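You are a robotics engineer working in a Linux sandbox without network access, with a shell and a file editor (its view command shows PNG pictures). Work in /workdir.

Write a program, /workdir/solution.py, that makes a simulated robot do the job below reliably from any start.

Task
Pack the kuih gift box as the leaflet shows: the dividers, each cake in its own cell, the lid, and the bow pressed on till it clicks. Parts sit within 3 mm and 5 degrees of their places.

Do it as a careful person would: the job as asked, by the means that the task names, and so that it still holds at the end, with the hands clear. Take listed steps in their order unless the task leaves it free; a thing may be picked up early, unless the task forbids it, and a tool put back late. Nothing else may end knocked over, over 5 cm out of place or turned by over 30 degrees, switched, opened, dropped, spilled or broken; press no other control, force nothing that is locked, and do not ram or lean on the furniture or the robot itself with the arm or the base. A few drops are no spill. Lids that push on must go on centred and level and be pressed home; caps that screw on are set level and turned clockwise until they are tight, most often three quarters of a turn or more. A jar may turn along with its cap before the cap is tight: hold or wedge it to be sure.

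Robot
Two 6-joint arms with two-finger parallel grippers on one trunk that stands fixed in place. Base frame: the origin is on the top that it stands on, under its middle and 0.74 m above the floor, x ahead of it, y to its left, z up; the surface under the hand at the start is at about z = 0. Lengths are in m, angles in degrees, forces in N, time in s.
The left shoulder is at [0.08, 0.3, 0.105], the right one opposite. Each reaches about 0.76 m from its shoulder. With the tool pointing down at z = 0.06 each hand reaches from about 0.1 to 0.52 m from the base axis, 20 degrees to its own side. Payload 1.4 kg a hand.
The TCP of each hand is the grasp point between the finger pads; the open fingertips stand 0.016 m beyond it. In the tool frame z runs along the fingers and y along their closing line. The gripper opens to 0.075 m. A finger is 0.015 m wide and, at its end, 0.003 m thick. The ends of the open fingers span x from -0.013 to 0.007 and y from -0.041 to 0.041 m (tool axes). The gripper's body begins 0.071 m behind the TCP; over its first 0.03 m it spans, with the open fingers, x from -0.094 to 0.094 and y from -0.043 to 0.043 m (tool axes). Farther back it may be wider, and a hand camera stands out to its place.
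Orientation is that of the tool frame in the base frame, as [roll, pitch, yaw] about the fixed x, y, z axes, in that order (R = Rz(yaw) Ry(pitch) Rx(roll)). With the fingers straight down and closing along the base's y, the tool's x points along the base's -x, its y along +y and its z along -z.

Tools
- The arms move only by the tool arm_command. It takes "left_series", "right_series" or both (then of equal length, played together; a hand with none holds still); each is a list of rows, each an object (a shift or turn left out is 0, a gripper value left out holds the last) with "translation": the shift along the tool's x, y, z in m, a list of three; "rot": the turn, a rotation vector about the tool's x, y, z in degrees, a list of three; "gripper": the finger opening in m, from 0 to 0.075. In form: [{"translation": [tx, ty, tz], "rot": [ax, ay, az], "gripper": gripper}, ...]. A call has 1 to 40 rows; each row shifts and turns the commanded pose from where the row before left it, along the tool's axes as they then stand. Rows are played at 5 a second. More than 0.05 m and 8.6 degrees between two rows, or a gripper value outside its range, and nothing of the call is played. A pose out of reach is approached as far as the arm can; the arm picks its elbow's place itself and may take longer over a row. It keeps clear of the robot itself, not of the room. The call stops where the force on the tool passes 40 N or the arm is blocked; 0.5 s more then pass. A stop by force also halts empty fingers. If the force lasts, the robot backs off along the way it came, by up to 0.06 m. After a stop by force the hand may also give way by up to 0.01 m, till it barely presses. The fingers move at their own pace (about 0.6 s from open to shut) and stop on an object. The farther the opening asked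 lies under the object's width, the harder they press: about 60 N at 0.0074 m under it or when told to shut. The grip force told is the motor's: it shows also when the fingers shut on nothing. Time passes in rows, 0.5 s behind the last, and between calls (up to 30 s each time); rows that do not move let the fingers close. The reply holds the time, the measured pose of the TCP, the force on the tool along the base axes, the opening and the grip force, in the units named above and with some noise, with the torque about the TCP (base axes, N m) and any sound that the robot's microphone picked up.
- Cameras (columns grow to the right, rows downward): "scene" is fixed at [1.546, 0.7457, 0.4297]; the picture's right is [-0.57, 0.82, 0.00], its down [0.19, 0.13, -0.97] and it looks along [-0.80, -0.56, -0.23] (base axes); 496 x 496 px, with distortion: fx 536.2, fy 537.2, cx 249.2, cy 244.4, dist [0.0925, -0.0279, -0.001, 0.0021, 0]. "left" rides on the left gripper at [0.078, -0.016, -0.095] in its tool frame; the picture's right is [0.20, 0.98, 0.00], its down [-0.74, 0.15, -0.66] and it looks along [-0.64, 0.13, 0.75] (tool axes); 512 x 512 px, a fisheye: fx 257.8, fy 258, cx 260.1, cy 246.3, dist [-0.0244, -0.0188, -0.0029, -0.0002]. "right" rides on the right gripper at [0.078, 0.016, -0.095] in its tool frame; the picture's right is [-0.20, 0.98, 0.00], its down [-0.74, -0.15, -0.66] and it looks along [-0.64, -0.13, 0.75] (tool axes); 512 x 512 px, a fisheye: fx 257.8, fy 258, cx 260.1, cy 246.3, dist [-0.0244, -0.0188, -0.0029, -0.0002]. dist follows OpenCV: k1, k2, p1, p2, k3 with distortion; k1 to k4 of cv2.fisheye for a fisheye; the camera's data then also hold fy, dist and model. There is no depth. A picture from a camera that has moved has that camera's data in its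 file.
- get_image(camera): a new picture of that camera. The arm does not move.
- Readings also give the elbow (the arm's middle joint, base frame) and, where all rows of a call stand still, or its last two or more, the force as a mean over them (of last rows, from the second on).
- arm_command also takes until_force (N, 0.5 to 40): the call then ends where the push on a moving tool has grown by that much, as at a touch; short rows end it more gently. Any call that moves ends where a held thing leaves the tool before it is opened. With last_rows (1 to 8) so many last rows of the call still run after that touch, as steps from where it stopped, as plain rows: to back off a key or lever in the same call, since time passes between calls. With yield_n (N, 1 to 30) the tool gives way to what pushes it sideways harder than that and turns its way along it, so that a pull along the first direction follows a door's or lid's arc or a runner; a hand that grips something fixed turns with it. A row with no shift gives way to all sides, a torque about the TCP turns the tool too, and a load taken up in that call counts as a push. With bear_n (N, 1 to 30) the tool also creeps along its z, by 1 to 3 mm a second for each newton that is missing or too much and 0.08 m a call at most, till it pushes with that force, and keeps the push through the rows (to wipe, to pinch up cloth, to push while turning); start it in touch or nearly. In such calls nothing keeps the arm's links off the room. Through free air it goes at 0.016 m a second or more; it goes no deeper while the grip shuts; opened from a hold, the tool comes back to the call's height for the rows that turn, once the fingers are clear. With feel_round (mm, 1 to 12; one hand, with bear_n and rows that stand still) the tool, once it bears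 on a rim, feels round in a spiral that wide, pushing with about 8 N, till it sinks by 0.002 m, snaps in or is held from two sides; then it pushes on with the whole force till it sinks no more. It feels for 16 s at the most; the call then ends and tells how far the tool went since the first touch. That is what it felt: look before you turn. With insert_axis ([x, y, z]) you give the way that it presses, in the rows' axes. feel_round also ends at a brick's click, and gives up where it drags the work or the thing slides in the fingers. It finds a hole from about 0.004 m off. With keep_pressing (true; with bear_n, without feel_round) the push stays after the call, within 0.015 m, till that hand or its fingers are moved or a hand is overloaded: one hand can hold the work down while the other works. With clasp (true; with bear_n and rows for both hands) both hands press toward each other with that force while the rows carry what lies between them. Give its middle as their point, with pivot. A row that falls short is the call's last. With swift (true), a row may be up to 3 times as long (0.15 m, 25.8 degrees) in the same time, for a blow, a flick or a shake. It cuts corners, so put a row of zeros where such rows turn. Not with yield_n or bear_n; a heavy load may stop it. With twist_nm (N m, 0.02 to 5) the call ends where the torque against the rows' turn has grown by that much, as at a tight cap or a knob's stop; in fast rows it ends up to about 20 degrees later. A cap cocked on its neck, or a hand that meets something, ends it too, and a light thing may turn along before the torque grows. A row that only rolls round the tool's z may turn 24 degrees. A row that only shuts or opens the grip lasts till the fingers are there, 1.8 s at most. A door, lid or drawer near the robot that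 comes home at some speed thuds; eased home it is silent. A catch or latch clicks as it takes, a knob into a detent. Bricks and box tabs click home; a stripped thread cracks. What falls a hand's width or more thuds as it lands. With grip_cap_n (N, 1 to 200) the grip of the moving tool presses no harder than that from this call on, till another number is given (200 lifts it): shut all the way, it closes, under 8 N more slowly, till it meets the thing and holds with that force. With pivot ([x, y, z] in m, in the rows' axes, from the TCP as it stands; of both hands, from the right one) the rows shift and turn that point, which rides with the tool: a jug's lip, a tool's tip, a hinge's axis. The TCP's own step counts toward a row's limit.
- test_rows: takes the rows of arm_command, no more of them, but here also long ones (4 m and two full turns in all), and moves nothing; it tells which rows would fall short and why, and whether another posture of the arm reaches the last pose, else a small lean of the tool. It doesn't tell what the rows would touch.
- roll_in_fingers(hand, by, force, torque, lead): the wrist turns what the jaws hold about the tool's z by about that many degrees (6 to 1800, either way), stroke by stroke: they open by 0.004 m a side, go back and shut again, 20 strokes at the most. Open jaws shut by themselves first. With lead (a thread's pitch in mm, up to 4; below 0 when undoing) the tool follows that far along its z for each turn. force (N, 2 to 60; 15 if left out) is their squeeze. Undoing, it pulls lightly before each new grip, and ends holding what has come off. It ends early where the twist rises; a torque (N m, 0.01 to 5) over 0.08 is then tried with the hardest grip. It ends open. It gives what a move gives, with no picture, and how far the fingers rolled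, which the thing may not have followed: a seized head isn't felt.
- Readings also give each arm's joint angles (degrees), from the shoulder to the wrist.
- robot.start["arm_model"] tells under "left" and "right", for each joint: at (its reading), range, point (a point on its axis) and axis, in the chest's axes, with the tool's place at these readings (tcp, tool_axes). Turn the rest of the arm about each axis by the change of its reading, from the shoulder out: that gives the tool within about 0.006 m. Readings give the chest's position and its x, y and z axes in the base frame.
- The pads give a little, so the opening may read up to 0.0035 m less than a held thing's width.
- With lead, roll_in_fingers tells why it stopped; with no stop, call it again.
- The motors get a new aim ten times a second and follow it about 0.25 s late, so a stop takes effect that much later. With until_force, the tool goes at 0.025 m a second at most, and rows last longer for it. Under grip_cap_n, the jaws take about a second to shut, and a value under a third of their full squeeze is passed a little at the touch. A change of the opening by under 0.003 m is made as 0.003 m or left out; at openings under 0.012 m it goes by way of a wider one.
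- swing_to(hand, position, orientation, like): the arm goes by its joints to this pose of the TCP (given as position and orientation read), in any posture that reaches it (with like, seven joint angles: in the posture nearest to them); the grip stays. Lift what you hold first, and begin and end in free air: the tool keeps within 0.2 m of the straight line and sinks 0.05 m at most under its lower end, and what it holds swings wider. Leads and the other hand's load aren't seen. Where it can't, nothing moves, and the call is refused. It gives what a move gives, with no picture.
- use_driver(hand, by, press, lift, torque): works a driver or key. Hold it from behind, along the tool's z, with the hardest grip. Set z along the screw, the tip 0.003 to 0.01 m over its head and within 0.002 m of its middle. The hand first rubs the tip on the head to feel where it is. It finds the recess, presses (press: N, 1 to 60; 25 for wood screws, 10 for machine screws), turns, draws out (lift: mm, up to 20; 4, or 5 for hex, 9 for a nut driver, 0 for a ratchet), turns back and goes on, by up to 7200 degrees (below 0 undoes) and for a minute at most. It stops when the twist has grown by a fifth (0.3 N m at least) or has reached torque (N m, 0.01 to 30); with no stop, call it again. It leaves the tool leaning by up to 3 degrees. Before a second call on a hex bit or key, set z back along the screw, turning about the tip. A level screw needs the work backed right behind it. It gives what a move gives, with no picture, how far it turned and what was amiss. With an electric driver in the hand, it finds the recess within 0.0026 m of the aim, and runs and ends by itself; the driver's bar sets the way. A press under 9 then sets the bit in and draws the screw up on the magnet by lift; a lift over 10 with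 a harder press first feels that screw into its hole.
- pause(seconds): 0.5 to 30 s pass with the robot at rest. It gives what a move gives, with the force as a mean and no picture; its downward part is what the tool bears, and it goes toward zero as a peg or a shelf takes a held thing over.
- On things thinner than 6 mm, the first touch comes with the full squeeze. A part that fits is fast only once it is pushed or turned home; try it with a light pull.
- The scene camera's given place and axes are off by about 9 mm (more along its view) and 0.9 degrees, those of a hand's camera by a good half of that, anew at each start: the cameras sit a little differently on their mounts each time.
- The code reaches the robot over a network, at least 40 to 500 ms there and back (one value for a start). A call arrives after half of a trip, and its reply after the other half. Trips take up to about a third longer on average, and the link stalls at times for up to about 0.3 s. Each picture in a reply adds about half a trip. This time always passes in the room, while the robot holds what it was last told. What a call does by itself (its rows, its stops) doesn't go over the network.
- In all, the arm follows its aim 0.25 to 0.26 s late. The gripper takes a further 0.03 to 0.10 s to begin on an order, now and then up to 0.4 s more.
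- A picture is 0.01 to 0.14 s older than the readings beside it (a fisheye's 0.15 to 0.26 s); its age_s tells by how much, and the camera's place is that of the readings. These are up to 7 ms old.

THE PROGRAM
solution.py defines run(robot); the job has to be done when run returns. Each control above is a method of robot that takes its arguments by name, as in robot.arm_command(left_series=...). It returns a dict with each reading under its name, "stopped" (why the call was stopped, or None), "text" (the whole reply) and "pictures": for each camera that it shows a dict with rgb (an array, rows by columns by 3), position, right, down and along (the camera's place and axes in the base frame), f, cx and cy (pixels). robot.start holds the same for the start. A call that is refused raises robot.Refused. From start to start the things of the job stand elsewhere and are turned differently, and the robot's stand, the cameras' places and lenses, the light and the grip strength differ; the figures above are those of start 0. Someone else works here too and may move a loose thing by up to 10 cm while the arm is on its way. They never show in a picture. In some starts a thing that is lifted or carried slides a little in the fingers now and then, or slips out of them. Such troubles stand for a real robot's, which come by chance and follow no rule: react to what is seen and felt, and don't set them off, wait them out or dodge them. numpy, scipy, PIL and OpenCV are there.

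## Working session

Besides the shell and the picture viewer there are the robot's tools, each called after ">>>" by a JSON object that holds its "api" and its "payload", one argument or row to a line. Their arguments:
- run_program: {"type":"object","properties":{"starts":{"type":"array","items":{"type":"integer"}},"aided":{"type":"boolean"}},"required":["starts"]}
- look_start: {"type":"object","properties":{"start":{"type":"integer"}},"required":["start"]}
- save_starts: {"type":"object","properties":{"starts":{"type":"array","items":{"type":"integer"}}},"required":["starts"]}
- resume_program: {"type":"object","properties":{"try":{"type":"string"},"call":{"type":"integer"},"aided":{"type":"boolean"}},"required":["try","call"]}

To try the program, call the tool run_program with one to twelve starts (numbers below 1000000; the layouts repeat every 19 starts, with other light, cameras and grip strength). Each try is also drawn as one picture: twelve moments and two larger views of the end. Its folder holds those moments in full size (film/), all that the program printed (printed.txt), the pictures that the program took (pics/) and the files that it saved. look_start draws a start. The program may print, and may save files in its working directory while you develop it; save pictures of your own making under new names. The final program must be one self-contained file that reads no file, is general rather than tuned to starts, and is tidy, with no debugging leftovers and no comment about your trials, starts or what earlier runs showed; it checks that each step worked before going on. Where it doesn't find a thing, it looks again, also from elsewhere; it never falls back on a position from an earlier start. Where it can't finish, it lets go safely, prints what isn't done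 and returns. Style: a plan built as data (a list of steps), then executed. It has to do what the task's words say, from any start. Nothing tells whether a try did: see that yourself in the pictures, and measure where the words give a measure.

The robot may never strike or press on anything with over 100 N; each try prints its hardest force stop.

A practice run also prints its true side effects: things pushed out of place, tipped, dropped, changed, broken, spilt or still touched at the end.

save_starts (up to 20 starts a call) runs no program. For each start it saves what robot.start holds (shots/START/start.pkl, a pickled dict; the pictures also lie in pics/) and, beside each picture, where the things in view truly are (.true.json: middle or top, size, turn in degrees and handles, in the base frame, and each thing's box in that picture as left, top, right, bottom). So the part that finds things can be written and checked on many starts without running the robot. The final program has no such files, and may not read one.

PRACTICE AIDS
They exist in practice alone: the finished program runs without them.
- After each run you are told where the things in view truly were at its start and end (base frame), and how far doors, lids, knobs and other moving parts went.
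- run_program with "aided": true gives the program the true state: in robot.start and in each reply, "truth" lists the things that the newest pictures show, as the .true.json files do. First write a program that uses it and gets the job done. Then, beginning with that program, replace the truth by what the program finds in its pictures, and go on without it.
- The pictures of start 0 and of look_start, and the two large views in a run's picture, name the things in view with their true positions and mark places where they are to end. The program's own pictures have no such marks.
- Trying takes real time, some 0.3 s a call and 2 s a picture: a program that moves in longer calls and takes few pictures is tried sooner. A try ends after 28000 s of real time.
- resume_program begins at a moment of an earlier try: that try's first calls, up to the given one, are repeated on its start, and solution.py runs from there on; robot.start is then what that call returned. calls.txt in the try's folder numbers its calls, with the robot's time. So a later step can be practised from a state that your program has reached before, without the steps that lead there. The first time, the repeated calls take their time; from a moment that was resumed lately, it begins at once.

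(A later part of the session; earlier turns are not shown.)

```bash
cd /workdir/dev/src; tail -20 b_things.py; cat d_belief.py e_eye.py f_arm.py
```

```text
                  ('green', False, square(125, 8, 6))]),
    'full rack': (360, [('yellow', True, ring(30, 10)), ('yellow', True, brick((-50, -25, 0, 25, 50), (-48, -16), [20])),
                        ('pale', True, brick((-70, -35, 0, 35, 70), (16, 48), [22])),
                        ('table', True, brick((-115, 115), (-48, 0, 48), [10]) + brick((-50, 0, 50), (-90, 90), [8]))]),
    'lid': (90, [('yellow', True, ring(3, 24, 4)), ('gilt', True, square(91, 16, 8)), ('gilt', False, square(55, 16))]),
    'leaflet': (360, [('paper', True, [(-5, 0, 25)]), ('table', True, [(25, y, 0) for y in range(-200, 201, 50)]),
                      ('paper', False, [on_leaflet(*np.mean(picture, 0)) for picture in PICTURES]),
                      ('paper', True, [on_leaflet(*np.mean(picture, 0) + (du, 0)) for picture in PICTURES
                                       for du in (-50, 50)])]),
    'bow': (0, [('ribbon', True, ring(10, 25, 6)), ('ribbon', False, ring(42, 20))]),
    'green cake': (0, [('green', True, ring(7, 28, 6)), ('pale', True, brick([17], (-8, 0, 8), (5, 9, 13))),
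                       ('bright', True, ring(7, 28, 6))]),
    **{tint + ' cake': cake_look(tint) for tint in ('pink', 'yellow', 'blue', 'red')},
    'yellow divider': divider_look('yellow'),
    'white divider': divider_look('pale'),
}
# The tint of each stuff, and the share of its pixels that usually shows it.
TINT_OF = dict(card=('dark', .7), lemon=('yellow', .9), white=('pale', .7), gold=('gilt', .55), leaf=('green', .7),
               pink=('pink', .55), yellow=('yellow', .95), blue=('blue', .9), green=('green', .9), rice=('pale', .7),
               red=('red', .85), ribbon=('ribbon', .8), paper=('pale', .95))
# ---------------------------------------------------------------- what is known

class Belief:
    """One Kalman filter over the errors of both arms, their cameras and the places of all things."""

    def __init__(self):
        self.cover, self.members = np.zeros((0, 0)), []

    def join(self, member, sigma):
        known = len(self.cover)
        self.cover = np.pad(self.cover, (0, len(sigma)))
        self.members.append(member)
        member.slot = slice(known, len(self.cover))
        self.loosen(member, sigma)

    def loosen(self, member, sigma, keep=1.):
        """Adds doubt to a member's part of the state; keep is how much of the old error lasts."""
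        self.cover[member.slot] *= keep
        self.cover[:, member.slot] *= keep
        self.cover[member.slot, member.slot] += np.diag(np.square(sigma))

    def fuse(self, J, weight, pull):
        """Takes in a measurement of J @ state that is given in information form."""
        PJ = self.cover @ J.T
        gain = PJ @ np.linalg.inv(np.eye(len(J)) + weight @ J @ PJ)
        self.cover = self.cover - gain @ weight @ PJ.T
        self.cover = (self.cover + self.cover.T) / 2
        for member in self.members:
            member.correct(gain[member.slot] @ pull)


class Node:
    """A pose that is held relative to a parent node (None: the robot's base frame)."""

    def __init__(self, belief, parent, local, sigma):
        self.belief, self.parent, self.local = belief, parent, local
        belief.join(self, sigma)

    @property
    def pose(self):
        return self.local if self.parent is None else self.parent.pose @ self.local

    def jacobian(self):
        """How the node moves, as a twist in the base frame, with each number of the filter's state."""
        J = np.zeros((6, len(self.belief.cover))) if self.parent is None else self.parent.jacobian()
        J[:, self.slot] += adjoint(self.pose)
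        return J

    def correct(self, change):
        self.local = self.local @ twist(change)

    def relabel(self, turn):
        """Turns the node's axes about their z, as a symmetric thing allows."""
        cover, A = self.belief.cover, adjoint(about(2, -turn))
        self.local = self.local @ about(2, turn)
        cover[self.slot] = A @ cover[self.slot]
        cover[:, self.slot] = cover[:, self.slot] @ A.T

    def put(self, parent, pose, sigma):
        """Starts afresh at this pose in the base frame, riding on another parent."""
        self.parent, self.local = parent, pose if parent is None else inv(parent.pose) @ pose
        self.belief.loosen(self, sigma, keep=0)


class Chain:
    """An arm's nominal kinematics, in closed form and for stacks of poses.

    Joints: heading, shoulder (from upright), elbow (from straight), wrist pitch, wrist yaw, roll.
    """

    def __init__(self, model, chest):
        joints = [0, 1, 3, 4, 5, 6]
        points, axes = np.array(model['point'])[joints] + chest, np.array(model['axis'])[joints]
        tool = frame(np.array(model['tcp']) + chest, np.array(model['tool_axes']).T)
        wrist = points[5] + axes[5] * ((points[4] - points[5]) @ axes[5])
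        self.base = points[0] * [1, 1, 0]
        self.shoulder = np.array([norm((points[1] - points[0])[:2]), points[1, 2]])
        self.lengths = norm(np.diff([*points[1:4], wrist], axis=0))
        self.tip = (tool[:3, 3] - wrist) @ tool[:3, :3]
        sense = np.sign([axes[0, 2], 1, 1, 1, axes[4] @ tool[:3, 0], axes[5] @ tool[:3, 2]])
        travel = (np.array(model['range']).T - model['at'])[:, joints] * DEG
        self.low, self.high = np.sort(self.joints(tool) + sense * travel, axis=0)

    def joints(self, tool):
        """The joint angles for a tool pose; the elbow is straight (0) where it is out of reach."""
        wrist = tool[..., :3, 3] - tool[..., :3, :3] @ self.tip - self.base
        heading = np.arctan2(wrist[..., 1], wrist[..., 0])
        M = about(2, -heading) @ tool
        pitch = np.arctan2(M[..., 0, 2], M[..., 2, 2]) % (2 * np.pi)
        upper, fore, last = self.lengths
        r = norm(wrist[..., :2]) - self.shoulder[0] - last * np.sin(pitch)
        z = wrist[..., 2] - self.shoulder[1] - last * np.cos(pitch)
        elbow = np.arccos(np.clip((r * r + z * z - upper ** 2 - fore ** 2) / (2 * upper * fore), -1, 1))
        lean = np.arctan2(r, z) - np.arctan2(fore * np.sin(elbow), upper + fore * np.cos(elbow))
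        return np.stack([heading, lean, elbow, pitch - lean - elbow, -np.arcsin(np.clip(M[..., 1, 2], -1, 1)),
                         np.arctan2(M[..., 1, 0], M[..., 1, 1])], -1)

    def links(self, q):
        """The places of the shoulder, the elbow and the two wrist joints."""
        angles = np.cumsum(q[..., 1:4], -1)
        steps = self.lengths[:, None] * np.stack([np.sin(angles), np.cos(angles)], -1)
        r, z = np.moveaxis(self.shoulder + np.tri(4, 3, -1) @ steps, -1, 0)
        return self.base + np.stack([r * np.cos(q[..., :1]), r * np.sin(q[..., :1]), z], -1)

    def tool(self, q):
        turn = about(2, q[..., 0]) @ about(1, q[..., 1:4].sum(-1)) @ about(0, q[..., 4]) @ about(2, q[..., 5])
        return frame(self.links(q)[..., 3, :]) @ turn @ frame(self.tip)

    def loads(self, q):
        """The weight's torque on each joint (N m), roughly."""
        links, heading = self.links(q), np.stack([np.cos(q[..., 0]), np.sin(q[..., 0])], -1)
        hand = apply(self.tool(q), [(-.03, 0, -.09)])
        r = (np.concatenate([links, hand], -2)[..., :2] * heading[..., None, :]).sum(-1)
        weights = np.array([0, 10, 7, 6, 7])
        return np.stack([(r[..., k + 1:] - r[..., k:k + 1]) @ weights[k + 1:] for k in range(3)], -1)


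class Flange:
    """The tool as it truly stands for given motor angles: joint offsets, sag and a shifted base."""

    LASH = .08 * DEG

    def __init__(self, belief, chain, q):
        self.chain, self.q, self.lash = chain, q, 0.
        self.base = Node(belief, None, frame(chain.base + [.0028, 0, -.0018]) @ about(1, -.75 * DEG),
                         spread(2, 2, 2, .2, .2, .1))
        self.errors = np.array([0, .2, -.3, 0, 0, 0, .05, .055, .3]) * DEG
        belief.join(self, np.array([.5, .4, .4, 2.8, 1.5, 1.8, .03, .03, .1]) * DEG)
        # The arm is set up so that joint offsets leave the TCP in place when it points down at mid reach.
        middle = chain.joints(frame(chain.base + [.33, 0, .1]) @ about(1, np.pi))
        self.pinned = (chain.tool(middle + 1e-6 * np.eye(6)) - chain.tool(middle))[:, :3, 3].T / 1e-6

    def correct(self, change):
        self.errors = self.errors + change

    def bent(self, q):
        """True minus read joint angles."""
        return self.errors[:6] + (self.errors[6:] * self.chain.loads(q)) @ np.eye(3, 6, 1) + self.lash * np.eye(6)[0]

    def mounting(self):
        return self.base.pose @ frame(-self.chain.base - self.pinned @ self.errors[:6])

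    def pose_at(self, q):
        return self.mounting() @ self.chain.tool(q + self.bent(q))

    def joints_for(self, pose):
        q = self.chain.joints(inv(self.mounting()) @ pose)
        return q - self.bent(q - self.bent(q))

    @property
    def pose(self):
        return self.pose_at(self.q)

    def jacobian(self):
        poses = self.mounting() @ self.chain.tool(self.q + self.bent(self.q) + 1e-6 * np.eye(7, 6, -1))
        screws = untwist(poses[1:] @ inv(poses[0])).T / 1e-6
        J = self.base.jacobian()
        J[:, self.slot] = np.c_[screws - np.eye(6, 3) @ self.pinned, screws[:, 1:4] * self.chain.loads(self.q)]
        return J
class Thing(Node):
    """A thing on the table. Its pose counts once it is found; it is missed while it is not seen where it was."""

    def __init__(self, belief, kind):
        super().__init__(belief, None, np.eye(4), np.zeros(6))
        self.kind, self.shape, self.bulk = kind, SHAPES[kind], BULKS[kind]
        self.found, self.missed, self.seen, self.merit = False, False, None, 0.


GROUND = Shape([('table', brick((-1500, 1500), (-1500, 1500), (-10, 0)))])
WOBBLE = spread(.6, .6, .6, .15, .15, .15)      # what the arm's model leaves unexplained in a new posture
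BLUR = spread(.25, .25, .25, .12, .12, .12)     # what a match gets wrong however clear the picture is
NUDGE = spread(3, 3, .3, .1, .1, 3)             # how far a resting thing may have been pushed unnoticed


class Eye:
    """One hand's tool and camera as nodes of the filter."""

    def __init__(self, belief, side, start):
        self.belief, self.side = belief, side
        self.chain = Chain(start['arm_model'][side], np.round(start['chest position'], 3))
        picture = start['pictures'][side]
        axes = np.array([picture['right'], picture['down'], picture['along']]).T
        read = self.told(start)
        self.flange = Flange(belief, self.chain, self.chain.joints(read))
        self.tool = Node(belief, self.flange, np.eye(4), WOBBLE)
        mount = inv(read) @ frame(picture['position'], Rotation.from_matrix(axes).as_matrix())
        self.camera = Node(belief, self.tool, mount, spread(3.5, 3.5, 3.5, .5, .5, .5))
        self.opening, self.balance, self.view = start[side + '_width'], PALETTE[0], None

    def told(self, reply):
        turn = Rotation.from_euler('xyz', reply[self.side + '_orientation'], degrees=True)
        return frame(reply[self.side + '_position'], turn.as_matrix())

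    def moved(self, q):
        """Takes in new motor angles: the gears' play changes sides and the unexplained error fades."""
        flange, change = self.flange, q - self.flange.q
        flange.q, flange.lash = q, np.clip(flange.lash - change[0], -flange.LASH, flange.LASH)
        keep = np.exp(-norm(change) / .6)
        self.tool.local = twist(keep * untwist(self.tool.local))
        self.belief.loosen(self.tool, WOBBLE * np.sqrt(1 - keep ** 2), keep)

    def take(self, picture, empty):
        """Makes a picture the current view; empty fingers in it tell how the camera sits."""
        self.view = View(picture, self.camera.pose, self.balance)
        self.balance, hand = self.view.balance, hand_shape(round(self.opening / MM * 2) / 2)
        self.fingers = None
        if empty:
            self.fingers = match = self.match(self.tool, hand, [], spread(.3, .3, .3, .1, .1, .1))
            if match.share > .5:
                self.accept(self.tool, match, spread(.5, .3, .5, .5, .5, .5))
        self.view.cover(hand, inv(self.camera.local))

    def relation(self, node):
        """How a node's pose as the camera sees it depends on the filter's state."""
        return adjoint(inv(node.pose)) @ (node.jacobian() - self.camera.jacobian())

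    def scene(self, things):
        seen_from = inv(self.camera.pose)
        return [(GROUND, seen_from)] + [(thing.shape, seen_from @ thing.pose) for thing in things]

    def match(self, node, shape, others, slack):
        J = self.relation(node)
        doubt = J @ self.belief.cover @ J.T + np.diag(slack ** 2)
        return Match(self.view, shape, inv(self.camera.pose) @ node.pose, doubt, self.scene(others))

    def accept(self, node, match, blur=BLUR, slack=None):
        """Feeds a match to the filter. One that disagrees with it is put down to the thing having moved."""
        J, soften = self.relation(node), np.linalg.inv(np.eye(6) + match.weight * blur ** 2)
        weight, pull = soften @ match.weight, soften @ match.pull
        doubt = J @ self.belief.cover @ J.T
        scaled = np.linalg.solve(np.eye(6) + weight @ doubt, pull)
        rest = match.offset - doubt @ scaled
        match.surprise = scaled @ doubt @ scaled + rest @ weight @ rest
        if slack is not None and match.surprise > 20:
            self.belief.loosen(node, slack)
        self.belief.fuse(J, weight, pull)
# ---------------------------------------------------------------- moving

class Setback(Exception):
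    """A move or a check did not go as meant; the things in doubt are looked for and the step is tried afresh."""

    def __init__(self, what, *doubted):
        super().__init__(what)
        self.doubted = doubted


FRICTION = np.array([.14, .35, .13, .2, .22, .17]) * DEG     # how far each joint trails its command
STIFFNESS = 550                                              # of the arm in touch (N a metre)


class Arm(Eye):
    """One arm. Poses are true ones in the base frame, except aim: the commanded pose, as the robot reads it."""

    def __init__(self, robot, belief, side):
        super().__init__(belief, side, robot.start)
        self.robot, self.aim, self.lead = robot, self.told(robot.start), np.zeros(6)
        self.held, self.reply, self.heard = None, robot.start, ''
        self.camera_y = round(self.camera.local[1, 3] / MM)

    @property
    def q(self):
        return self.flange.q

    @property
    def pose(self):
        return self.tool.pose

    @property
    def force(self):
        return np.array(self.reply[self.side + '_ft_force'])

    @property
    def squeeze(self):
        return self.reply[self.side + '_grip_force']

    def joints_for(self, poses):
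        return self.flange.joints_for(poses)

    def strain(self, q):
        """How awkward each posture is: 0 at best, infinite where a joint is at its end or the reach runs out."""
        room = np.minimum(q - self.chain.low, self.chain.high - q) / DEG
        room[..., 2] = np.minimum(room[..., 2], (q[..., 2] / DEG - 10) / 2)
        return np.where(room.min(-1) > 1, (4 / (np.maximum(room, 1) + 3)).sum(-1) - .4, np.inf)

    def balls(self, q, opening=None):
        """Balls that fill the hand and the arm's links in each posture."""
        opening = self.opening if opening is None else opening
        hand = carry(self.flange.pose_at(q), hand_balls(round(opening / MM), self.camera_y))
        parts = np.array([.4, .7, 1, 1.2, 1.45, 1.7, 2, 2.5])
        links = np.maximum(1 - abs(parts[:, None] - np.arange(4)), 0) @ self.chain.links(q)
        radii = np.broadcast_to(np.array([40, 40, 55, 65, 55, 45, 42, 42])[:, None] * MM, links.shape[:-1] + (1,))
        return np.concatenate([hand, np.concatenate([links, radii], -1)], -2)

    def send(self, poses, grip=None, **options):
        """Commands these poses, one a row; tells why the robot stopped short, if it did."""
        steps = untwist(inv(np.r_[[self.aim], poses[:-1]]) @ poses)
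        rows = [dict(translation=step[:3].tolist(), rot=(step[3:] / DEG).tolist()) for step in steps]
        if grip is not None:
            rows[0]['gripper'] = float(np.clip(grip, 0, .075))
        for first in range(0, len(rows), 40):
            self.reply = self.robot.arm_command(**{self.side + '_series': rows[first:first + 40]}, **options)
            self.aim = poses[min(first + 40, len(rows)) - 1]
            self.moved(self.chain.joints(self.told(self.reply)))
            self.opening = self.reply[self.side + '_width']
            self.heard += self.reply['text']
            if self.reply['stopped']:
                self.aim, self.lead = self.told(self.reply), np.zeros(6)
                return self.reply['stopped']

    def follow(self, path, stride, free=False, **options):
        """Moves through these postures by at most stride a row, leading each joint by its friction."""
        path = np.r_[[self.q], path]
        fine = np.concatenate([np.linspace(a, b, 12)[1:] for a, b in zip(path, path[1:])])
        start, leads = self.chain.joints(self.aim), [self.lead]
        for change in np.diff(fine, axis=0, prepend=path[:1]):
            leads.append(np.clip(leads[-1] + 3 * change, -FRICTION, FRICTION))
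        fine = np.r_[[start], fine + leads[1:] + np.linspace(1, 0, len(fine))[:, None] * (start - self.q - self.lead)]
        poses = self.chain.tool(fine)
        steps = untwist(inv(poses[:-1]) @ poses[1:])
        way = np.r_[0, np.cumsum(np.maximum(norm(steps[:, :3]) / stride,
                                            norm(steps[:, 3:]) / min(stride * 5, 7.5 * DEG)) + 1e-9)]
        marks = np.linspace(0, way[-1], int(way[-1]) + 2)[1:]
        if way[-1] > 2:
            marks = np.r_[marks[0] / 3, marks[:-1], marks[-1] - marks[0] / 3, marks[-1]]
        rows = np.stack([np.interp(marks, way, joint) for joint in fine.T], -1)
        rows = np.r_[rows, rows[-1:].repeat(2 * free, 0)]
        self.lead = leads[-1]
        stopped = self.send(self.chain.tool(rows), **options)
        if free and not stopped:
            self.aim = self.chain.tool(rows[-1] + .3 * (self.q + self.lead - rows[-1]))
        return stopped

    def line(self, *goals, stride=.01, **options):
        """Moves the tool straight to each of these poses in turn."""
        poses = [between(a, b, np.linspace(0, 1, 9)[1:]) for a, b in zip([self.pose, *goals], goals)]
        path = self.joints_for(np.concatenate(poses) @ inv(self.tool.local))
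        if (path[:, 2] < 2 * DEG).any() or (path < self.chain.low).any() or (path > self.chain.high).any():
            raise Setback('the way is out of reach')
        return self.follow(path, stride, **options)

    def miss(self, goal, lever=.04):
        """How far the tool is from a pose; height counts half, a turn as it shows at the end of the lever."""
        return np.hypot(norm((goal - self.pose)[:3, 3] * [1, 1, .5]), lever * apart(goal, self.pose)[1])

    def settle(self, goal, within=.8 * MM, lever=.04):
        """Brings the tool to rest closely at a pose in free air."""
        for _ in range(5):
            if self.miss(goal, lever) < within:
                return
            if self.line(goal, free=True):
                raise Setback('the hand met something')

    def press(self, force):
        """Leans straight down, harder and harder, till the tool bears this force or something clicks."""
        self.heard = ''
        for _ in range(16):
            depth = np.clip((force + 2 - self.force[2]) / STIFFNESS, 3 * MM, 8 * MM)
            if self.send((shift(z=-depth) @ self.aim)[None].repeat(3, 0)) or 'click' in self.heard or self.force[2] > force:
                break
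        self.send(between(self.aim, shift(z=-2 * MM) @ self.told(self.reply), [.25, .5, .75, 1]))
        return 'click' in self.heard

    def grip(self, opening, force=200):
        """Moves the fingers till they rest, pressing with no more than this force; tells their opening."""
        for _ in range(5):
            before = self.opening
            self.send(self.aim[None].repeat(2, 0), grip=opening, grip_cap_n=force)
            if min(abs(self.opening - before), abs(self.opening - opening) / 4) < .4 * MM or self.squeeze > 35:
                break
        return self.opening
```

```bash
cd /workdir/dev/src; cat g_world.py h_moves.py
```

```text
# ---------------------------------------------------------------- the table

STOCK = ['box', 'tray', 'rack', 'leaflet', 'lid', 'bow', 'red cake'] + 2 * [
    'yellow divider', 'white divider', 'pink cake', 'yellow cake', 'blue cake', 'green cake']
CELL = 6 * MM
GRID = np.stack(np.meshgrid(np.arange(-.05, 1.05, CELL), np.arange(-.75, .75, CELL), indexing='ij'), -1)
ROUGH = spread(15, 15, .5, .1, .1, 12)          # how well a thing's pose is known when it is first spotted
SLIP = spread(3, 3, 3, 3, 3, 3)                 # how far a held thing may have slid unnoticed
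SNUG = spread(.3, .3, .3, .1, .1, .3)


class World:
    """Both arms, and everything on the table as far as it is known."""

    def __init__(self, robot):
        self.robot, self.belief = robot, Belief()
        self.arms = [Arm(robot, self.belief, side) for side in ('left', 'right')]
        self.things = [Thing(self.belief, kind) for kind in STOCK]
        self.box, self.tray, self.rack, self.leaflet, self.lid, self.bow = self.things[:6]
        self.probe = Node(self.belief, None, np.eye(4), ROUGH)
        self.bare = np.zeros(GRID.shape[:2], bool)
        self.looks = 0

    def found(self, *but):
        return [thing for thing in self.things if thing.found and thing not in but]

    def other(self, arm):
        return self.arms[arm is self.arms[0]]

    def look(self, arm, *wanted):
        """Takes a picture with this hand, follows the things that are known and seeks those that are not.

        Tells whether the wanted things were all seen in it.
        """
        arm.take(self.robot.get_image(camera=arm.side)['pictures'][arm.side], arm.held is None)
        self.looks += 1
        self.mask_robot(arm)
        eye = arm.camera.pose[:3, 3]
        things = [thing for thing in self.things if not self.covered(thing)]
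        for thing in sorted(things, key=lambda t: (t is not self.box, -t.shape.radius / norm(t.pose[:3, 3] - eye))):
            if thing.found:
                self.track(arm, thing, thing in wanted)
        for thing in things:
            if not thing.found:
                self.seek(arm, thing, .64)
            elif (thing.missed or thing in wanted and thing.merit < .8) and thing.parent is None:
                self.seek(arm, thing, max(.72, thing.merit + .06))
        self.chart(arm)
        return all(thing.seen == self.looks for thing in wanted)

    def mask_robot(self, arm):
        view, seen_from, other = arm.view, inv(arm.camera.pose), self.other(arm)
        view.cover(TRUNK, seen_from)
        for *centre, radius in carry(seen_from, other.balls(other.q)):
            size = np.arcsin(min((radius + .012) / norm(centre), 1)) * view.focus[0] * 1.15
            cv2.circle(view.clear, view.project(np.array(centre)).round().astype(int).tolist(), int(size), 0, -1)

    def judge(self, arm, node, shape, others, slack):
        """Matches a shape near a node's pose, and rates the match by its edges and its tints."""
        match = arm.match(node, shape, others, slack)
        pose = inv(arm.camera.pose) @ node.pose @ twist(match.offset)
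        match.area, match.agrees = arm.view.agreement(shape, pose, arm.scene(others))
        match.merit = min((match.share + min(match.agrees, .9)) / 2, match.share + .17) * (match.length > 60)
        return match

    def blur(self, thing):
        return BLUR * (8 if thing in (self.tray, self.rack, self.leaflet) else 1)

    def covered(self, thing):
        return self.lid.parent is self.box and self.box in (thing, thing.parent) and thing not in (self.lid, self.bow)

    def holder(self, thing):
        return next((arm for arm in self.arms if arm.held is thing), None)

    def track(self, arm, thing, wanted):
        """Refines a thing's pose if the picture shows it, and marks it as missed if it should but does not."""
        slack = SLIP if self.holder(thing) or thing.parent is self.box else NUDGE
        match = self.judge(arm, thing, thing.shape, self.found(thing), slack / 3)
        if wanted and match.merit < .8:
            wide = self.judge(arm, thing, thing.shape, self.found(thing), 2.5 * slack)
            if wide.merit > max(match.merit + .08, .62):
                match = wide
                self.belief.loosen(thing, 2.5 * slack)
        thing.merit = match.merit
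        if match.merit > .62 or match.share > .45 + 30 / (match.length + 1):
            arm.accept(thing, match, self.blur(thing), slack)
            thing.missed, thing.seen = False, self.looks
        elif match.area > 400 and match.length > 90 and match.merit < .45 or match.area > 150 and match.agrees < .25:
            thing.missed = thing is not self.leaflet

    def unexplained(self, arm, thing, others):
        """The pixels that show neither the robot nor a known thing that could be taken for this one."""
        view, clear = arm.view, arm.view.clear
        view.clear = clear.copy()
        for known in others:
            if not known.missed and known not in (self.box, self.lid) and (known is not self.tray or 'cake' not in thing.kind):
                view.cover(known.shape, inv(arm.camera.pose) @ known.pose, 2)
        free, view.clear = view.clear, clear
        return free

    def places(self, step):
        places = GRID[::step, ::step].reshape(-1, 2)
        if self.leaflet.found:
            places = places[(places - self.leaflet.pose[:2, 3]) @ self.leaflet.pose[:2, 0] > -.25]
        return places

    def seek(self, arm, thing, least):
        """Looks for a thing anywhere in the picture, and takes the best match with more than the least merit."""
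        kind = 'full rack' if thing is self.rack else thing.kind
        if 'divider' in kind and not self.rack.found or 'cake' in kind and not self.tray.found:
            return
        others = [other for other in self.found(thing) if other.parent is not thing]
        shape, look, best = SHAPES[kind], LOOKS[kind], None
        places = self.places(3 if thing is self.leaflet else 2 if thing in (self.box, self.tray) else 1)
        for pose, score in arm.view.spot(look, arm.camera.pose, self.unexplained(arm, thing, others), places, 4):
            if norm(pose[:3, 3] - arm.camera.pose[:3, 3]) > .8 or thing is self.leaflet and score < .68:
                continue
            for turn in [0] if look[0] or kind in ('bow', 'red cake') else [0, 30, 60]:
                guess = pose @ flat(0, 0, turn * DEG, self.level(kind, pose))
                self.probe.put(None, guess, ROUGH)
                match = self.judge(arm, self.probe, shape, others, SNUG)
                fit = guess @ twist(match.offset)
                if DEBUG and kind in DEBUG:
                    print('   seek', kind, fit[:2, 3].round(2), 'sc %.2f sh %.2f len %d area %d agr %.2f' % (score, match.share, match.length, match.area, match.agrees))
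                if match.merit > least and not any(twin.kind == kind and norm((twin.pose - fit)[:3, 3]) < .015 for twin in others):
                    least, best = match.merit, (guess, match)
            if least > .88:
                break
        if best:
            known, yaw = thing.found, yaw_of(thing.pose)
            thing.put(None, best[0], ROUGH)
            arm.accept(thing, best[1], self.blur(thing))
            if known and thing is self.box:
                thing.relabel(np.round((yaw - yaw_of(thing.pose)) / (np.pi / 2)) * np.pi / 2)
            thing.found, thing.missed, thing.seen, thing.merit = True, False, self.looks, least
            if thing is self.rack and not known:
                self.fill_rack()

    def fill_rack(self):
        for kind, y in SLOTS:
            divider = next(thing for thing in self.things if thing.kind == kind and not thing.found)
            divider.put(self.rack, self.rack.pose @ shift(0, y * MM, 6 * MM), spread(2, .5, .3, .5, .1, .3))
            divider.found = True

    def level(self, kind, pose):
        """The height of what a thing of this kind stands on at this place."""
        for holder, height in ((self.tray, 4 * MM), (self.box, FLOOR)):
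            if holder.found and holder.kind != kind and (abs((inv(holder.pose) @ pose)[:2, 3]) < holder.shape.high[0]).all():
                return height
        return 0.

    def chart(self, arm):
        """Notes the spots of the table that this picture shows to be bare."""
        if any(thing.seen == self.looks for thing in self.things):
            points = apply(inv(arm.camera.pose), np.insert(GRID, 2, 0, -1))
            bare = cv2.erode(arm.view.tints['table'] * arm.view.clear, np.ones((5, 5)))
            self.bare |= (arm.view.sample(bare, arm.view.project(points)) > .8) & (norm(points) < .7)

    @staticmethod
    def cells(points):
        """Where points lie on the grid, as pixels."""
        return ((points[..., :2] - GRID[0, 0]) / CELL)[..., ::-1]

    def floor_plan(self, *but):
        """For each spot of the grid, how far it is from the table's edge and from the things on it."""
        table, taken = self.bare.astype(np.uint8), np.zeros(self.bare.shape, np.uint8)
        for thing in self.found():
            for corners in thing.bulk.corners:
                hull = cv2.convexHull(self.cells(apply(thing.pose, corners)).round().astype(np.int32))
                cv2.fillConvexPoly(table, hull, int(thing is not self.leaflet))
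                if thing not in but and thing.parent not in but:
                    cv2.fillConvexPoly(taken, hull, 1)
        table = cv2.morphologyEx(table, cv2.MORPH_CLOSE, np.ones((15, 15)))
        taken[TRUNK.gap(np.eye(4), np.insert(GRID, [2, 2], .02, -1)[..., None, :]) < 0] = 1
        return cv2.distanceTransform(table * (1 - taken), cv2.DIST_L2, 5) * CELL - CELL
# ---------------------------------------------------------------- getting about

def leaning(tilt):
    """The tool pointing down and ahead along x, tilted by so many degrees from upright."""
    return about(1, np.pi - np.asarray(tilt) * DEG)


def raised(poses, up, back=0.):
    return shift(z=up) @ poses @ shift(z=-back)


def stance(arm, heading, out, up, tilt):
    """The posture with the TCP at this heading (degrees), distance and height from the arm's base."""
    return arm.chain.joints(frame(arm.chain.base) @ about(2, np.asarray(heading) * DEG) @ shift(out, 0, up) @ leaning(tilt))


TUCKED = (.2, .32, 45)
# Where each hand looks from when things are sought: heading toward the other arm, distance, height, tilt.
LOOKOUTS = [(0, .22, .32, 45), (35, .28, .25, 22), (65, .27, .25, 22), (35, .3, .32, 50), (-10, .28, .25, 22)]
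FAR_LOOKOUTS = [(heading, out, up, tilt) for out, up, tilt in ((.45, .2, 40), (.3, .17, 10), (.56, .16, 45))
                for heading in (20, 45, -5, 70, -30, 90)]
TRAVEL = np.array([.45, .35, .3, .2, .15, .1])      # roughly how far each joint carries the hand (m a radian)


class Mover(World):
    """Moves the arms so that they keep clear of everything."""

    def __init__(self, robot):
        super().__init__(robot)
        self.dice = np.random.default_rng(1)

    def room(self, arm, q, opening=None, but=(), load=None, alone=False):
        """The least gap between the arm in each posture, with its load, and anything else."""
        balls, other = arm.balls(q, opening), self.other(arm)
        hand, own = balls[..., :-8, :], balls[..., -8:-6, :]
        if load is not None:
            balls = np.concatenate([carry(arm.flange.pose_at(q) @ load[1], load[0].bulk.balls), balls], -2)
        theirs = other.balls(other.q)[np.r_[0, 1, -24:0]]
        gaps = [(balls[..., 2] - balls[..., 3]).min(-1), TRUNK.gap(np.eye(4), np.delete(balls, [-8, -7], -2))]
        for some, more, spare in [(hand, own, .01)] + [(balls[..., ::2, :], theirs, .03)] * (not alone):
            apart = norm(some[..., :, None, :3] - more[..., None, :, :3]) - some[..., 3:] - more[..., None, :, 3]
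            gaps.append(apart.min((-1, -2)) - spare)
        for thing in self.found(arm.held, *but):
            gaps.append(thing.bulk.gap(thing.pose, balls) - .008 * (thing is self.leaflet))
        return np.min(gaps, 0)

    def route(self, arm, goal, margin=.014):
        """The shortest clear way to a posture over straight stretches of the joints, or None."""
        load = arm.held and (arm.held, arm.held.local)
        ends = np.array([arm.q, goal])
        tools, rooms = arm.flange.pose_at(ends), self.room(arm, ends, load=load)
        lifted = [arm.joints_for(raised(tools, up, back)) for up, back in ((.02, .02), (.04, 0), (.05, .05), (.1, .05), (.15, .15))]
        headings = np.sort(ends[:, 0]) / DEG + [-40, 40]
        drawn = stance(arm, *self.dice.uniform([headings[0], .2, .1, 10], [headings[1], .55, .35, 55], (40, 4)).T)
        drawn[:, 4:] = self.dice.random((40, 1)) * ends[self.dice.integers(2, size=40), 4:]
        stops = np.concatenate([*lifted, stance(arm, ends[:, 0] / DEG, *TUCKED), drawn])
        stops = stops[np.isfinite(arm.strain(stops))]
        stops = np.r_[ends, stops[self.room(arm, stops, load=load) > margin]]
        lengths = norm((stops[:, None] - stops) * TRAVEL) + .03
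        checked = set()
        while True:
            before = dijkstra(lengths, indices=1, return_predecessors=True)[1]
            if before[0] < 0:
                return None
            way = [0]
            while way[-1] != 1:
                way.append(before[way[-1]])
            for a, b in set(zip(way, way[1:])) - checked:
                q = np.linspace(stops[a], stops[b], int(lengths[a, b] / .012) + 2)
                away = norm(arm.flange.pose_at(q)[:, None, :3, 3] - tools[:, :3, 3])
                if (self.room(arm, q, load=load) < np.minimum((rooms - MM + .15 * away).min(1), margin)).any():
                    lengths[a, b] = lengths[b, a] = 0
                    break
                checked.add((a, b))
            else:
                return stops[way[1:]]

    def go(self, arm, goal, grip=None):
        """Travels to a posture."""
        way = self.route(arm, goal)
        if way is None:
            raise Setback('no clear way')
        for q in way:
            if arm.follow([q], .025 if arm.held else .04, free=True, grip=grip):
                raise Setback('the arm was stopped on its way')

    def park(self, arm):
        """Tucks an arm in, turned away from the other one."""
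        headings = np.array([10, 0, 20, -10, -20, -35]) * np.sign(arm.chain.base[1])
        q = stance(arm, headings, *TUCKED)
        q = q[np.argmax(np.minimum(self.room(arm, q), .04))]
        if norm(q - arm.q) > .1:
            self.go(arm, q)

    def use(self, arm):
        """Gets the other arm out of this one's way."""
        self.park(self.other(arm))
        return arm

    def rise(self):
        """Lifts both hands from where they start, before anything is known of the table."""
        for arm in self.arms:
            arm.follow([stance(arm, arm.q[0] / DEG, *place) for place in ((.33, .2, 15), (.22, .32, 45))], .04)

    def complete(self):
        return all(thing.found and not thing.missed for thing in self.things)

    def scan(self, lookouts, done):
        """Looks from one lookout after the other until done says so."""
        for arm in self.arms:
            for k, (heading, *place) in enumerate(lookouts):
                q = stance(arm, -heading * np.sign(arm.chain.base[1]), *place)
                if done():
                    return True
                if np.isfinite(arm.strain(q)) and self.room(arm, q, .075) > .02 and self.route(arm, q) is not None:
                    self.go(arm, q, grip=(.075, .05, .03, .015)[k % 4])
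                    self.look(arm)
            self.go(arm, stance(arm, 0, *TUCKED))
        return done()

    def vantages(self, arm, point):
        """Postures from which this hand's camera has the point in free view, the best first."""
        heading = np.arctan2(*(point - arm.chain.base)[1::-1])
        turn, tilt, far = self.dice.uniform([-40, 0, .2], [40, 55, .5], (300, 3)).T
        poses = (frame(point) @ about(2, heading + turn * DEG) @ leaning(tilt)
                 @ frame(far[:, None] * [.25, 0, -.97] - arm.camera.local[:3, 3]))
        q = arm.joints_for(poses)
        cost = arm.strain(q) + 8 * far + tilt / 60 + self.dice.random(300) * .5
        best = np.argsort(cost)[:min(40, np.isfinite(cost).sum())]
        best = best[self.room(arm, q[best]) > .025]
        return [(cost[k], arm, q[k]) for k in best]

    def inspect(self, thing):
        """Looks at a thing from close by, from elsewhere if need be, and at last all over the table."""
        for _ in range(3):
            choices = [choice for arm in self.arms for choice in self.vantages(arm, thing.pose[:3, 3])[:1]]
            if choices:
                _, arm, q = min(choices, key=lambda choice: choice[0])
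                self.go(self.use(arm), q)
                if self.look(arm, thing):
                    return
        thing.missed = True
        if not any(self.scan(lookouts, lambda: not thing.missed) for lookouts in (LOOKOUTS, FAR_LOOKOUTS)):
            raise Setback(f'the {thing.kind} is nowhere to be seen')

    def survey(self):
        """Finds everything, and learns on the way how the arms and cameras truly stand."""
        self.scan(LOOKOUTS, lambda: False)
        if self.leaflet.found:
            self.scan(FAR_LOOKOUTS, lambda: all(thing.found for thing in self.things))
        missing = [thing.kind for thing in self.things if not thing.found]
        if missing:
            raise Setback('not found: ' + ', '.join(missing))
```

```bash
cd /workdir/dev/src; cat i_ways.py k_plan.py
```

```text
# ---------------------------------------------------------------- choosing grips

def pinch(x, low, tilt):
    """The tool in a thing's axes, its pads at x and its lowest point at low (mm), tilted by so many degrees."""
    rise = 9 * np.sin(abs(tilt) * DEG) + 8 * np.cos(tilt * DEG)
    return shift(x * MM, 0, (low + rise) * MM) @ leaning(tilt) @ shift(2 * MM, 0, -6 * MM)


def fingertip(tilt):
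    """The tool, tilted by so many degrees, with the end of its shut fingers at the origin."""
    return leaning(tilt) @ shift(-np.minimum(3 + np.asarray(tilt) / 3, 6.5) * MM, 0, -14.5 * MM)


class Hold:
    """The ways to grip a kind of thing: variants (tool pose, cost), each in all turns of the thing's symmetry."""

    def __init__(self, turns, variants, width, spare, force):
        poses, costs = zip(*variants)
        self.turns = about(2, np.arange(turns) * 2 * np.pi / turns)[:, None]
        self.grasps = self.turns @ np.array(poses)
        self.costs, self.width, self.spare, self.force = np.array(costs), width * MM, spare * MM, force


def upright(low, tilts):
    return [(pinch(0, low, tilt), ((tilt - 12) / 30) ** 2) for tilt in tilts]


CAKE_TILTS = (-8, 2, 12, 20, 28, 35, 42)
DIVIDER = Hold(2, [(pinch(x, 12.5, tilt), (tilt / 50) ** 4 + max(-x - 50 + tilt / 3, 0) ** 2 / 1500)
                   for x in (-77, -70, -62, -54, -46, -8) for tilt in (0, 10, 20, 28, 35, 41, 46, 50, 53, 55)], 3, 14, 200)
HOLDS = {
    'yellow divider': DIVIDER,
    'white divider': DIVIDER,
    **{tint + ' cake': Hold(4, upright(6, CAKE_TILTS), 32, 18, 3.5) for tint in ('pink', 'yellow', 'blue', 'green')},
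    'red cake': Hold(24, upright(4.5, CAKE_TILTS), 35, 18, 3.5),
    'lid': Hold(4, [(about(2, turn * DEG) @ pose, cost) for turn in range(0, 90, 15)
                    for pose, cost in upright(19.5, (0, 10, 18, 25, 32, 38, 44))], 15.6, 22, 200),
    'bow': Hold(24, upright(13, CAKE_TILTS), 44, 18, 3),
    'box': Hold(4, [(shift(0, 91.5 * MM) @ about(2, turn) @ pinch(x, 23, tilt), (tilt / 45) ** 2 + abs(x) / 150)
                    for turn in (0, np.pi) for x in (-59, 0, 59) for tilt in (0, 12, 24, 36, 46)], 3, 18, 30),
}
PICK_LIFTS = ((0, 0), (.012, .003), (.028, .028))       # up and back along the tool: at the thing, above it, hovering
PUT_LIFTS = ((0, 0), (.05, 0))


@dataclass
class Way:
    """One way to do a step: the arm, the thing, the tool in the thing's axes and the thing's place in the box."""
    cost: float
    arm: Arm
    thing: Thing
    grasp: np.ndarray
    place: np.ndarray


class Planner(Mover):
    """Weighs the grips by reach and by room."""

    def __init__(self, robot):
        super().__init__(robot)
        self.packed = {}

    def efforts(self, arm, poses, lifts, opening=None, but=()):
        """The cost of having the tool at each pose and above it; room counts if an opening is given."""
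        q = arm.joints_for(np.array([raised(poses, *lift) for lift in lifts]))
        cost = arm.strain(q).max(0)
        able = np.isfinite(cost)
        if opening and able.any():
            room = self.room(arm, q[:, able], opening, but, alone=True).min(0)
            cost[able] += np.where(room > MM, 3 * MM / np.maximum(room, MM), np.inf)
        return cost

    def grasps(self, thing):
        """The tool's possible poses in a thing's axes, by turn and variant; a held thing has but one variant."""
        hold = HOLDS[thing.kind]
        return hold.turns @ inv(thing.local) if self.holder(thing) else hold.grasps

    def picks(self, arm, thing, but=()):
        hold = HOLDS[thing.kind]
        if self.holder(thing):
            return np.where((np.arange(len(hold.turns))[:, None] == 0) & (arm.held is thing), 0, np.inf)
        under = [self.rack] * ('divider' in thing.kind) + [self.tray] * ('cake' in thing.kind)
        return hold.costs + self.efforts(arm, thing.pose @ hold.grasps, PICK_LIFTS, hold.width + hold.spare,
                                         (thing, *under, *but))

    def puts(self, arm, step, boxes, but=None):
        places = boxes @ raised(step.place, .008 * ('divider' in step.kind))
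        poses = places[..., None, None, :, :] @ self.grasps(self.spares(step)[0])
        return self.efforts(arm, poses, PUT_LIFTS, but and HOLDS[step.kind].width + 5 * MM, but)

    def spares(self, step):
        """The parts that may serve for a step: the one that it has begun with, or else those not yet packed."""
        if step in self.packed:
            return [self.packed[step]]
        return [thing for thing in self.found(*self.packed.values()) if thing.kind == step.kind]

    def way(self, step, things=None):
        """The best way to do a step with the box where it stands, or None."""
        best, grasps = None, self.grasps(self.spares(step)[0])
        for arm, thing in itertools.product(self.arms, things or self.spares(step)):
            picks = self.picks(arm, thing)
            if np.isfinite(picks).any():
                puts = self.puts(arm, step, self.box.pose, (thing,))
                costs = picks.min(0) + puts.min(0) + .3 * norm(arm.pose[:3, 3] - thing.pose[:3, 3])
                k = costs.argmin()
                if costs[k] < (best.cost if best else np.inf):
                    grasp = grasps[picks[:, k].argmin(), k]
                    best = Way(costs[k], arm, thing, grasp, step.place @ grasps[puts[:, k].argmin(), k] @ inv(grasp))
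        return best

    def contents(self):
        return [thing for thing in self.found() if thing.parent is self.box]

    def footing(self, plan, poses, half=97):
        """The least room round a square footprint at each pose."""
        points = np.concatenate([square(half, 0, 7), brick((-half, half), (-half, half), [0]), square(55, 0), square(18, 0, 1)])
        return View.sample(plan, self.cells(apply(poses, points * MM))).min(-1)

    def slide(self, thing, goal, plan):
        """A way for a flat thing over the table to a goal, as a stack of poses, or None."""
        start, parts = thing.pose, np.linspace(0, 1, 13)
        corners = [goal, frame(goal[:3, 3], start[:3, :3]), frame(start[:3, 3], goal[:3, :3])]
        for corner in corners:
            poses = np.r_[between(start, corner, parts), between(corner, goal, parts[1:])]
            room = self.footing(plan, poses)
            if (room >= np.minimum(room[0] - 2 * MM, .008)).all():
                return poses

    def drag(self, poses):
        """The best arm and grip on the box's wall to lead it through these poses, or None."""
        hold, choices = HOLDS['box'], []
        grasps, inside = hold.grasps.reshape(-1, 4, 4), self.contents()
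        for arm in (arm for arm in self.arms if arm.held is None):
            cost = self.picks(arm, self.box).ravel() + arm.strain(arm.joints_for(poses[:, None] @ grasps)).max(0)
            choices += [(cost[k], arm, grasps[k]) for k in np.argsort(cost)[:8] if np.isfinite(cost[k])]
        for _, arm, grasp in sorted(choices, key=lambda choice: choice[0]):
            q = arm.joints_for(np.r_[poses @ grasp, [raised(poses[-1] @ grasp, *PICK_LIFTS[-1])]])
            if np.isfinite(arm.strain(q)).all() and self.room(arm, q, .02, (self.box, *inside), alone=True).min() > 6 * MM:
                return arm, grasp

    def haul(self):
        """How best to draw the lid nearer with the fingertips on its top: the arm, its poses and the lid's, or None."""
        lid, choices = self.lid, []
        here, plan, parts = lid.local, self.floor_plan(lid), np.linspace(0, 1, 9)
        for arm, turn, far in itertools.product(self.arms, np.arange(-45, 46, 15) * DEG, np.arange(.05, .25, .03)):
            heading = np.arctan2(*(here[:3, 3] - arm.chain.base)[1::-1])
            pull = -about(2, heading + turn)[:3, 0]
            path = frame(parts[:, None] * far * pull) @ here
            room = self.footing(plan, path)
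            if (room >= np.minimum(room[0] - 2 * MM, .012)).all():
                lid.local = path[-1]
                choices.append((min(self.picks(arm, lid).min(), 20) + 20 * max(norm(path[-1, :3, 3] - arm.chain.base) - .6, 0)
                                + 3 * far + abs(turn), arm, heading, pull, path))
                lid.local = here
        for _, arm, heading, pull, path in sorted(choices, key=lambda choice: choice[0]):
            spots = path[:, :3, 3] + pull * min(.078 / abs(pull @ here[:3, :2]).max(), .1) + [0, 0, LID_TOP]
            for first, last in itertools.combinations_with_replacement((20, 30, 38, 45, 50, 55), 2):
                poses = frame(spots) @ about(2, heading) @ fingertip(last + (first - last) * parts)
                q = arm.joints_for(np.r_[poses, raised(poses[[0, -1]], *PICK_LIFTS[-1])])
                if arm.strain(q).max() < 1 and self.room(arm, q, 0, (lid,), alone=True).min() > 7 * MM:
                    return arm, poses, path

    def poke(self, point):
        """The best arm and tool pose to press on a point from above."""
        tilts, choices = np.arange(0, 50, 5), []
        for arm in self.arms:
            poses = frame(point) @ about(2, np.arctan2(*(point - arm.chain.base)[1::-1])) @ fingertip(tilts)
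            costs = self.efforts(arm, poses, ((-.01, 0), (.04, 0))) + tilts / 30 + norm(arm.pose[:3, 3] - point)
            choices.append((costs.min(), arm, poses[costs.argmin()]))
        return min(choices, key=lambda choice: choice[0])[1:]

    def ease(self, steps):
        """What these steps cost on average with the box where it stands; the first of them has to be possible."""
        total = 0
        for step in steps:
            ways = [self.way(step, [thing]) for thing in self.spares(step)]
            costs = [way.cost if way else 20 for way in ways]
            if step is steps[0] and min(costs) >= 20:
                return np.inf
            total += np.mean(costs)
        return total / len(steps)

    def stand(self, steps):
        """A better stand for the box, with its way there and the grip for it; None if it is well where it is."""
        box, plan = self.box, self.floor_plan(self.box)
        here, now, inside = box.local, self.ease(steps), self.contents()
        if now < 2:
            return None
        spots = GRID[::4, ::4][plan[::4, ::4] > .1]
        spots = spots[norm(spots - here[:2, 3]) < .4]
        turns = np.arange(-90, 90, 15)[:, None] * DEG
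        poses = flat(*spots.T, yaw_of(here) + turns).reshape(-1, 4, 4)
        poses = poses[self.footing(plan, poses) > .012]
        turned = abs(wrap(yaw_of(poses) - yaw_of(here), 2 * np.pi if inside else np.pi / 2))
        fuss = .5 + norm(poses[:, :2, 3] - here[:2, 3]) + .15 * turned
        rough = fuss.copy()
        for step in steps:
            costs = np.full((len(self.spares(step)), len(poses)), 20.)
            for arm in self.arms:
                picks = np.array([self.picks(arm, thing, (box,)).min(0) for thing in self.spares(step)])
                if np.isfinite(picks).any():
                    costs = np.minimum(costs, (picks[:, None] + self.puts(arm, step, poses).min(1)).min(-1))
            rough += costs.mean(0) / len(steps)
        best, tried = None, 0
        for k in np.argsort(rough):
            if rough[k] > now - .1 or tried > (12 if best else 80):
                break
            if not np.isfinite(rough[k]):
                continue
            relabel = 0 if inside else np.round((yaw_of(poses[k]) - yaw_of(here)) / (np.pi / 2)) * np.pi / 2
            goal = poses[k] @ about(2, -relabel)
            path = self.slide(box, goal, plan)
            if path is None:
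                continue
            tried += 1
            rough[(norm(poses[:, :2, 3] - goal[:2, 3]) < .03) & (abs(wrap(yaw_of(poses) - yaw_of(poses[k]))) < .3)] = np.inf
            box.local = poses[k]
            cost = self.ease(steps) + fuss[k]
            box.local = here
            grip = cost < now and self.drag(path)
            if grip:
                now, best = cost, (path, *grip, relabel)
        return best
# ---------------------------------------------------------------- the plan

@dataclass(eq=False)
class Step:
    """One part of the leaflet: its picture's number, the kind of part and its place in the box's axes."""
    picture: int
    kind: str
    place: np.ndarray

    @property
    def family(self):
        return self.kind.split()[-1]


def in_cell(picture, tint, column, row):
    return Step(picture, tint + ' cake', shift(column * PITCH, row * PITCH, FLOOR))


PLAN = [
    Step(2, 'yellow divider', flat(0, PITCH / 2, 0, FLOOR)),
    Step(2, 'yellow divider', flat(0, -PITCH / 2, 0, FLOOR)),
    Step(3, 'white divider', flat(PITCH / 2, 0, np.pi / 2, FLOOR)),
    Step(3, 'white divider', flat(-PITCH / 2, 0, np.pi / 2, FLOOR)),
    in_cell(4, 'yellow', 1, 1), in_cell(4, 'pink', 0, 1), in_cell(4, 'blue', -1, 1),
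    in_cell(5, 'red', 0, 0), in_cell(5, 'green', 1, 0), in_cell(5, 'green', -1, 0),
    in_cell(6, 'blue', 1, -1), in_cell(6, 'pink', 0, -1), in_cell(6, 'yellow', -1, -1),
    Step(7, 'lid', shift(z=LID_SEAT)),
    Step(8, 'bow', shift(z=LID_SEAT + STUD_FOOT)),
]
```

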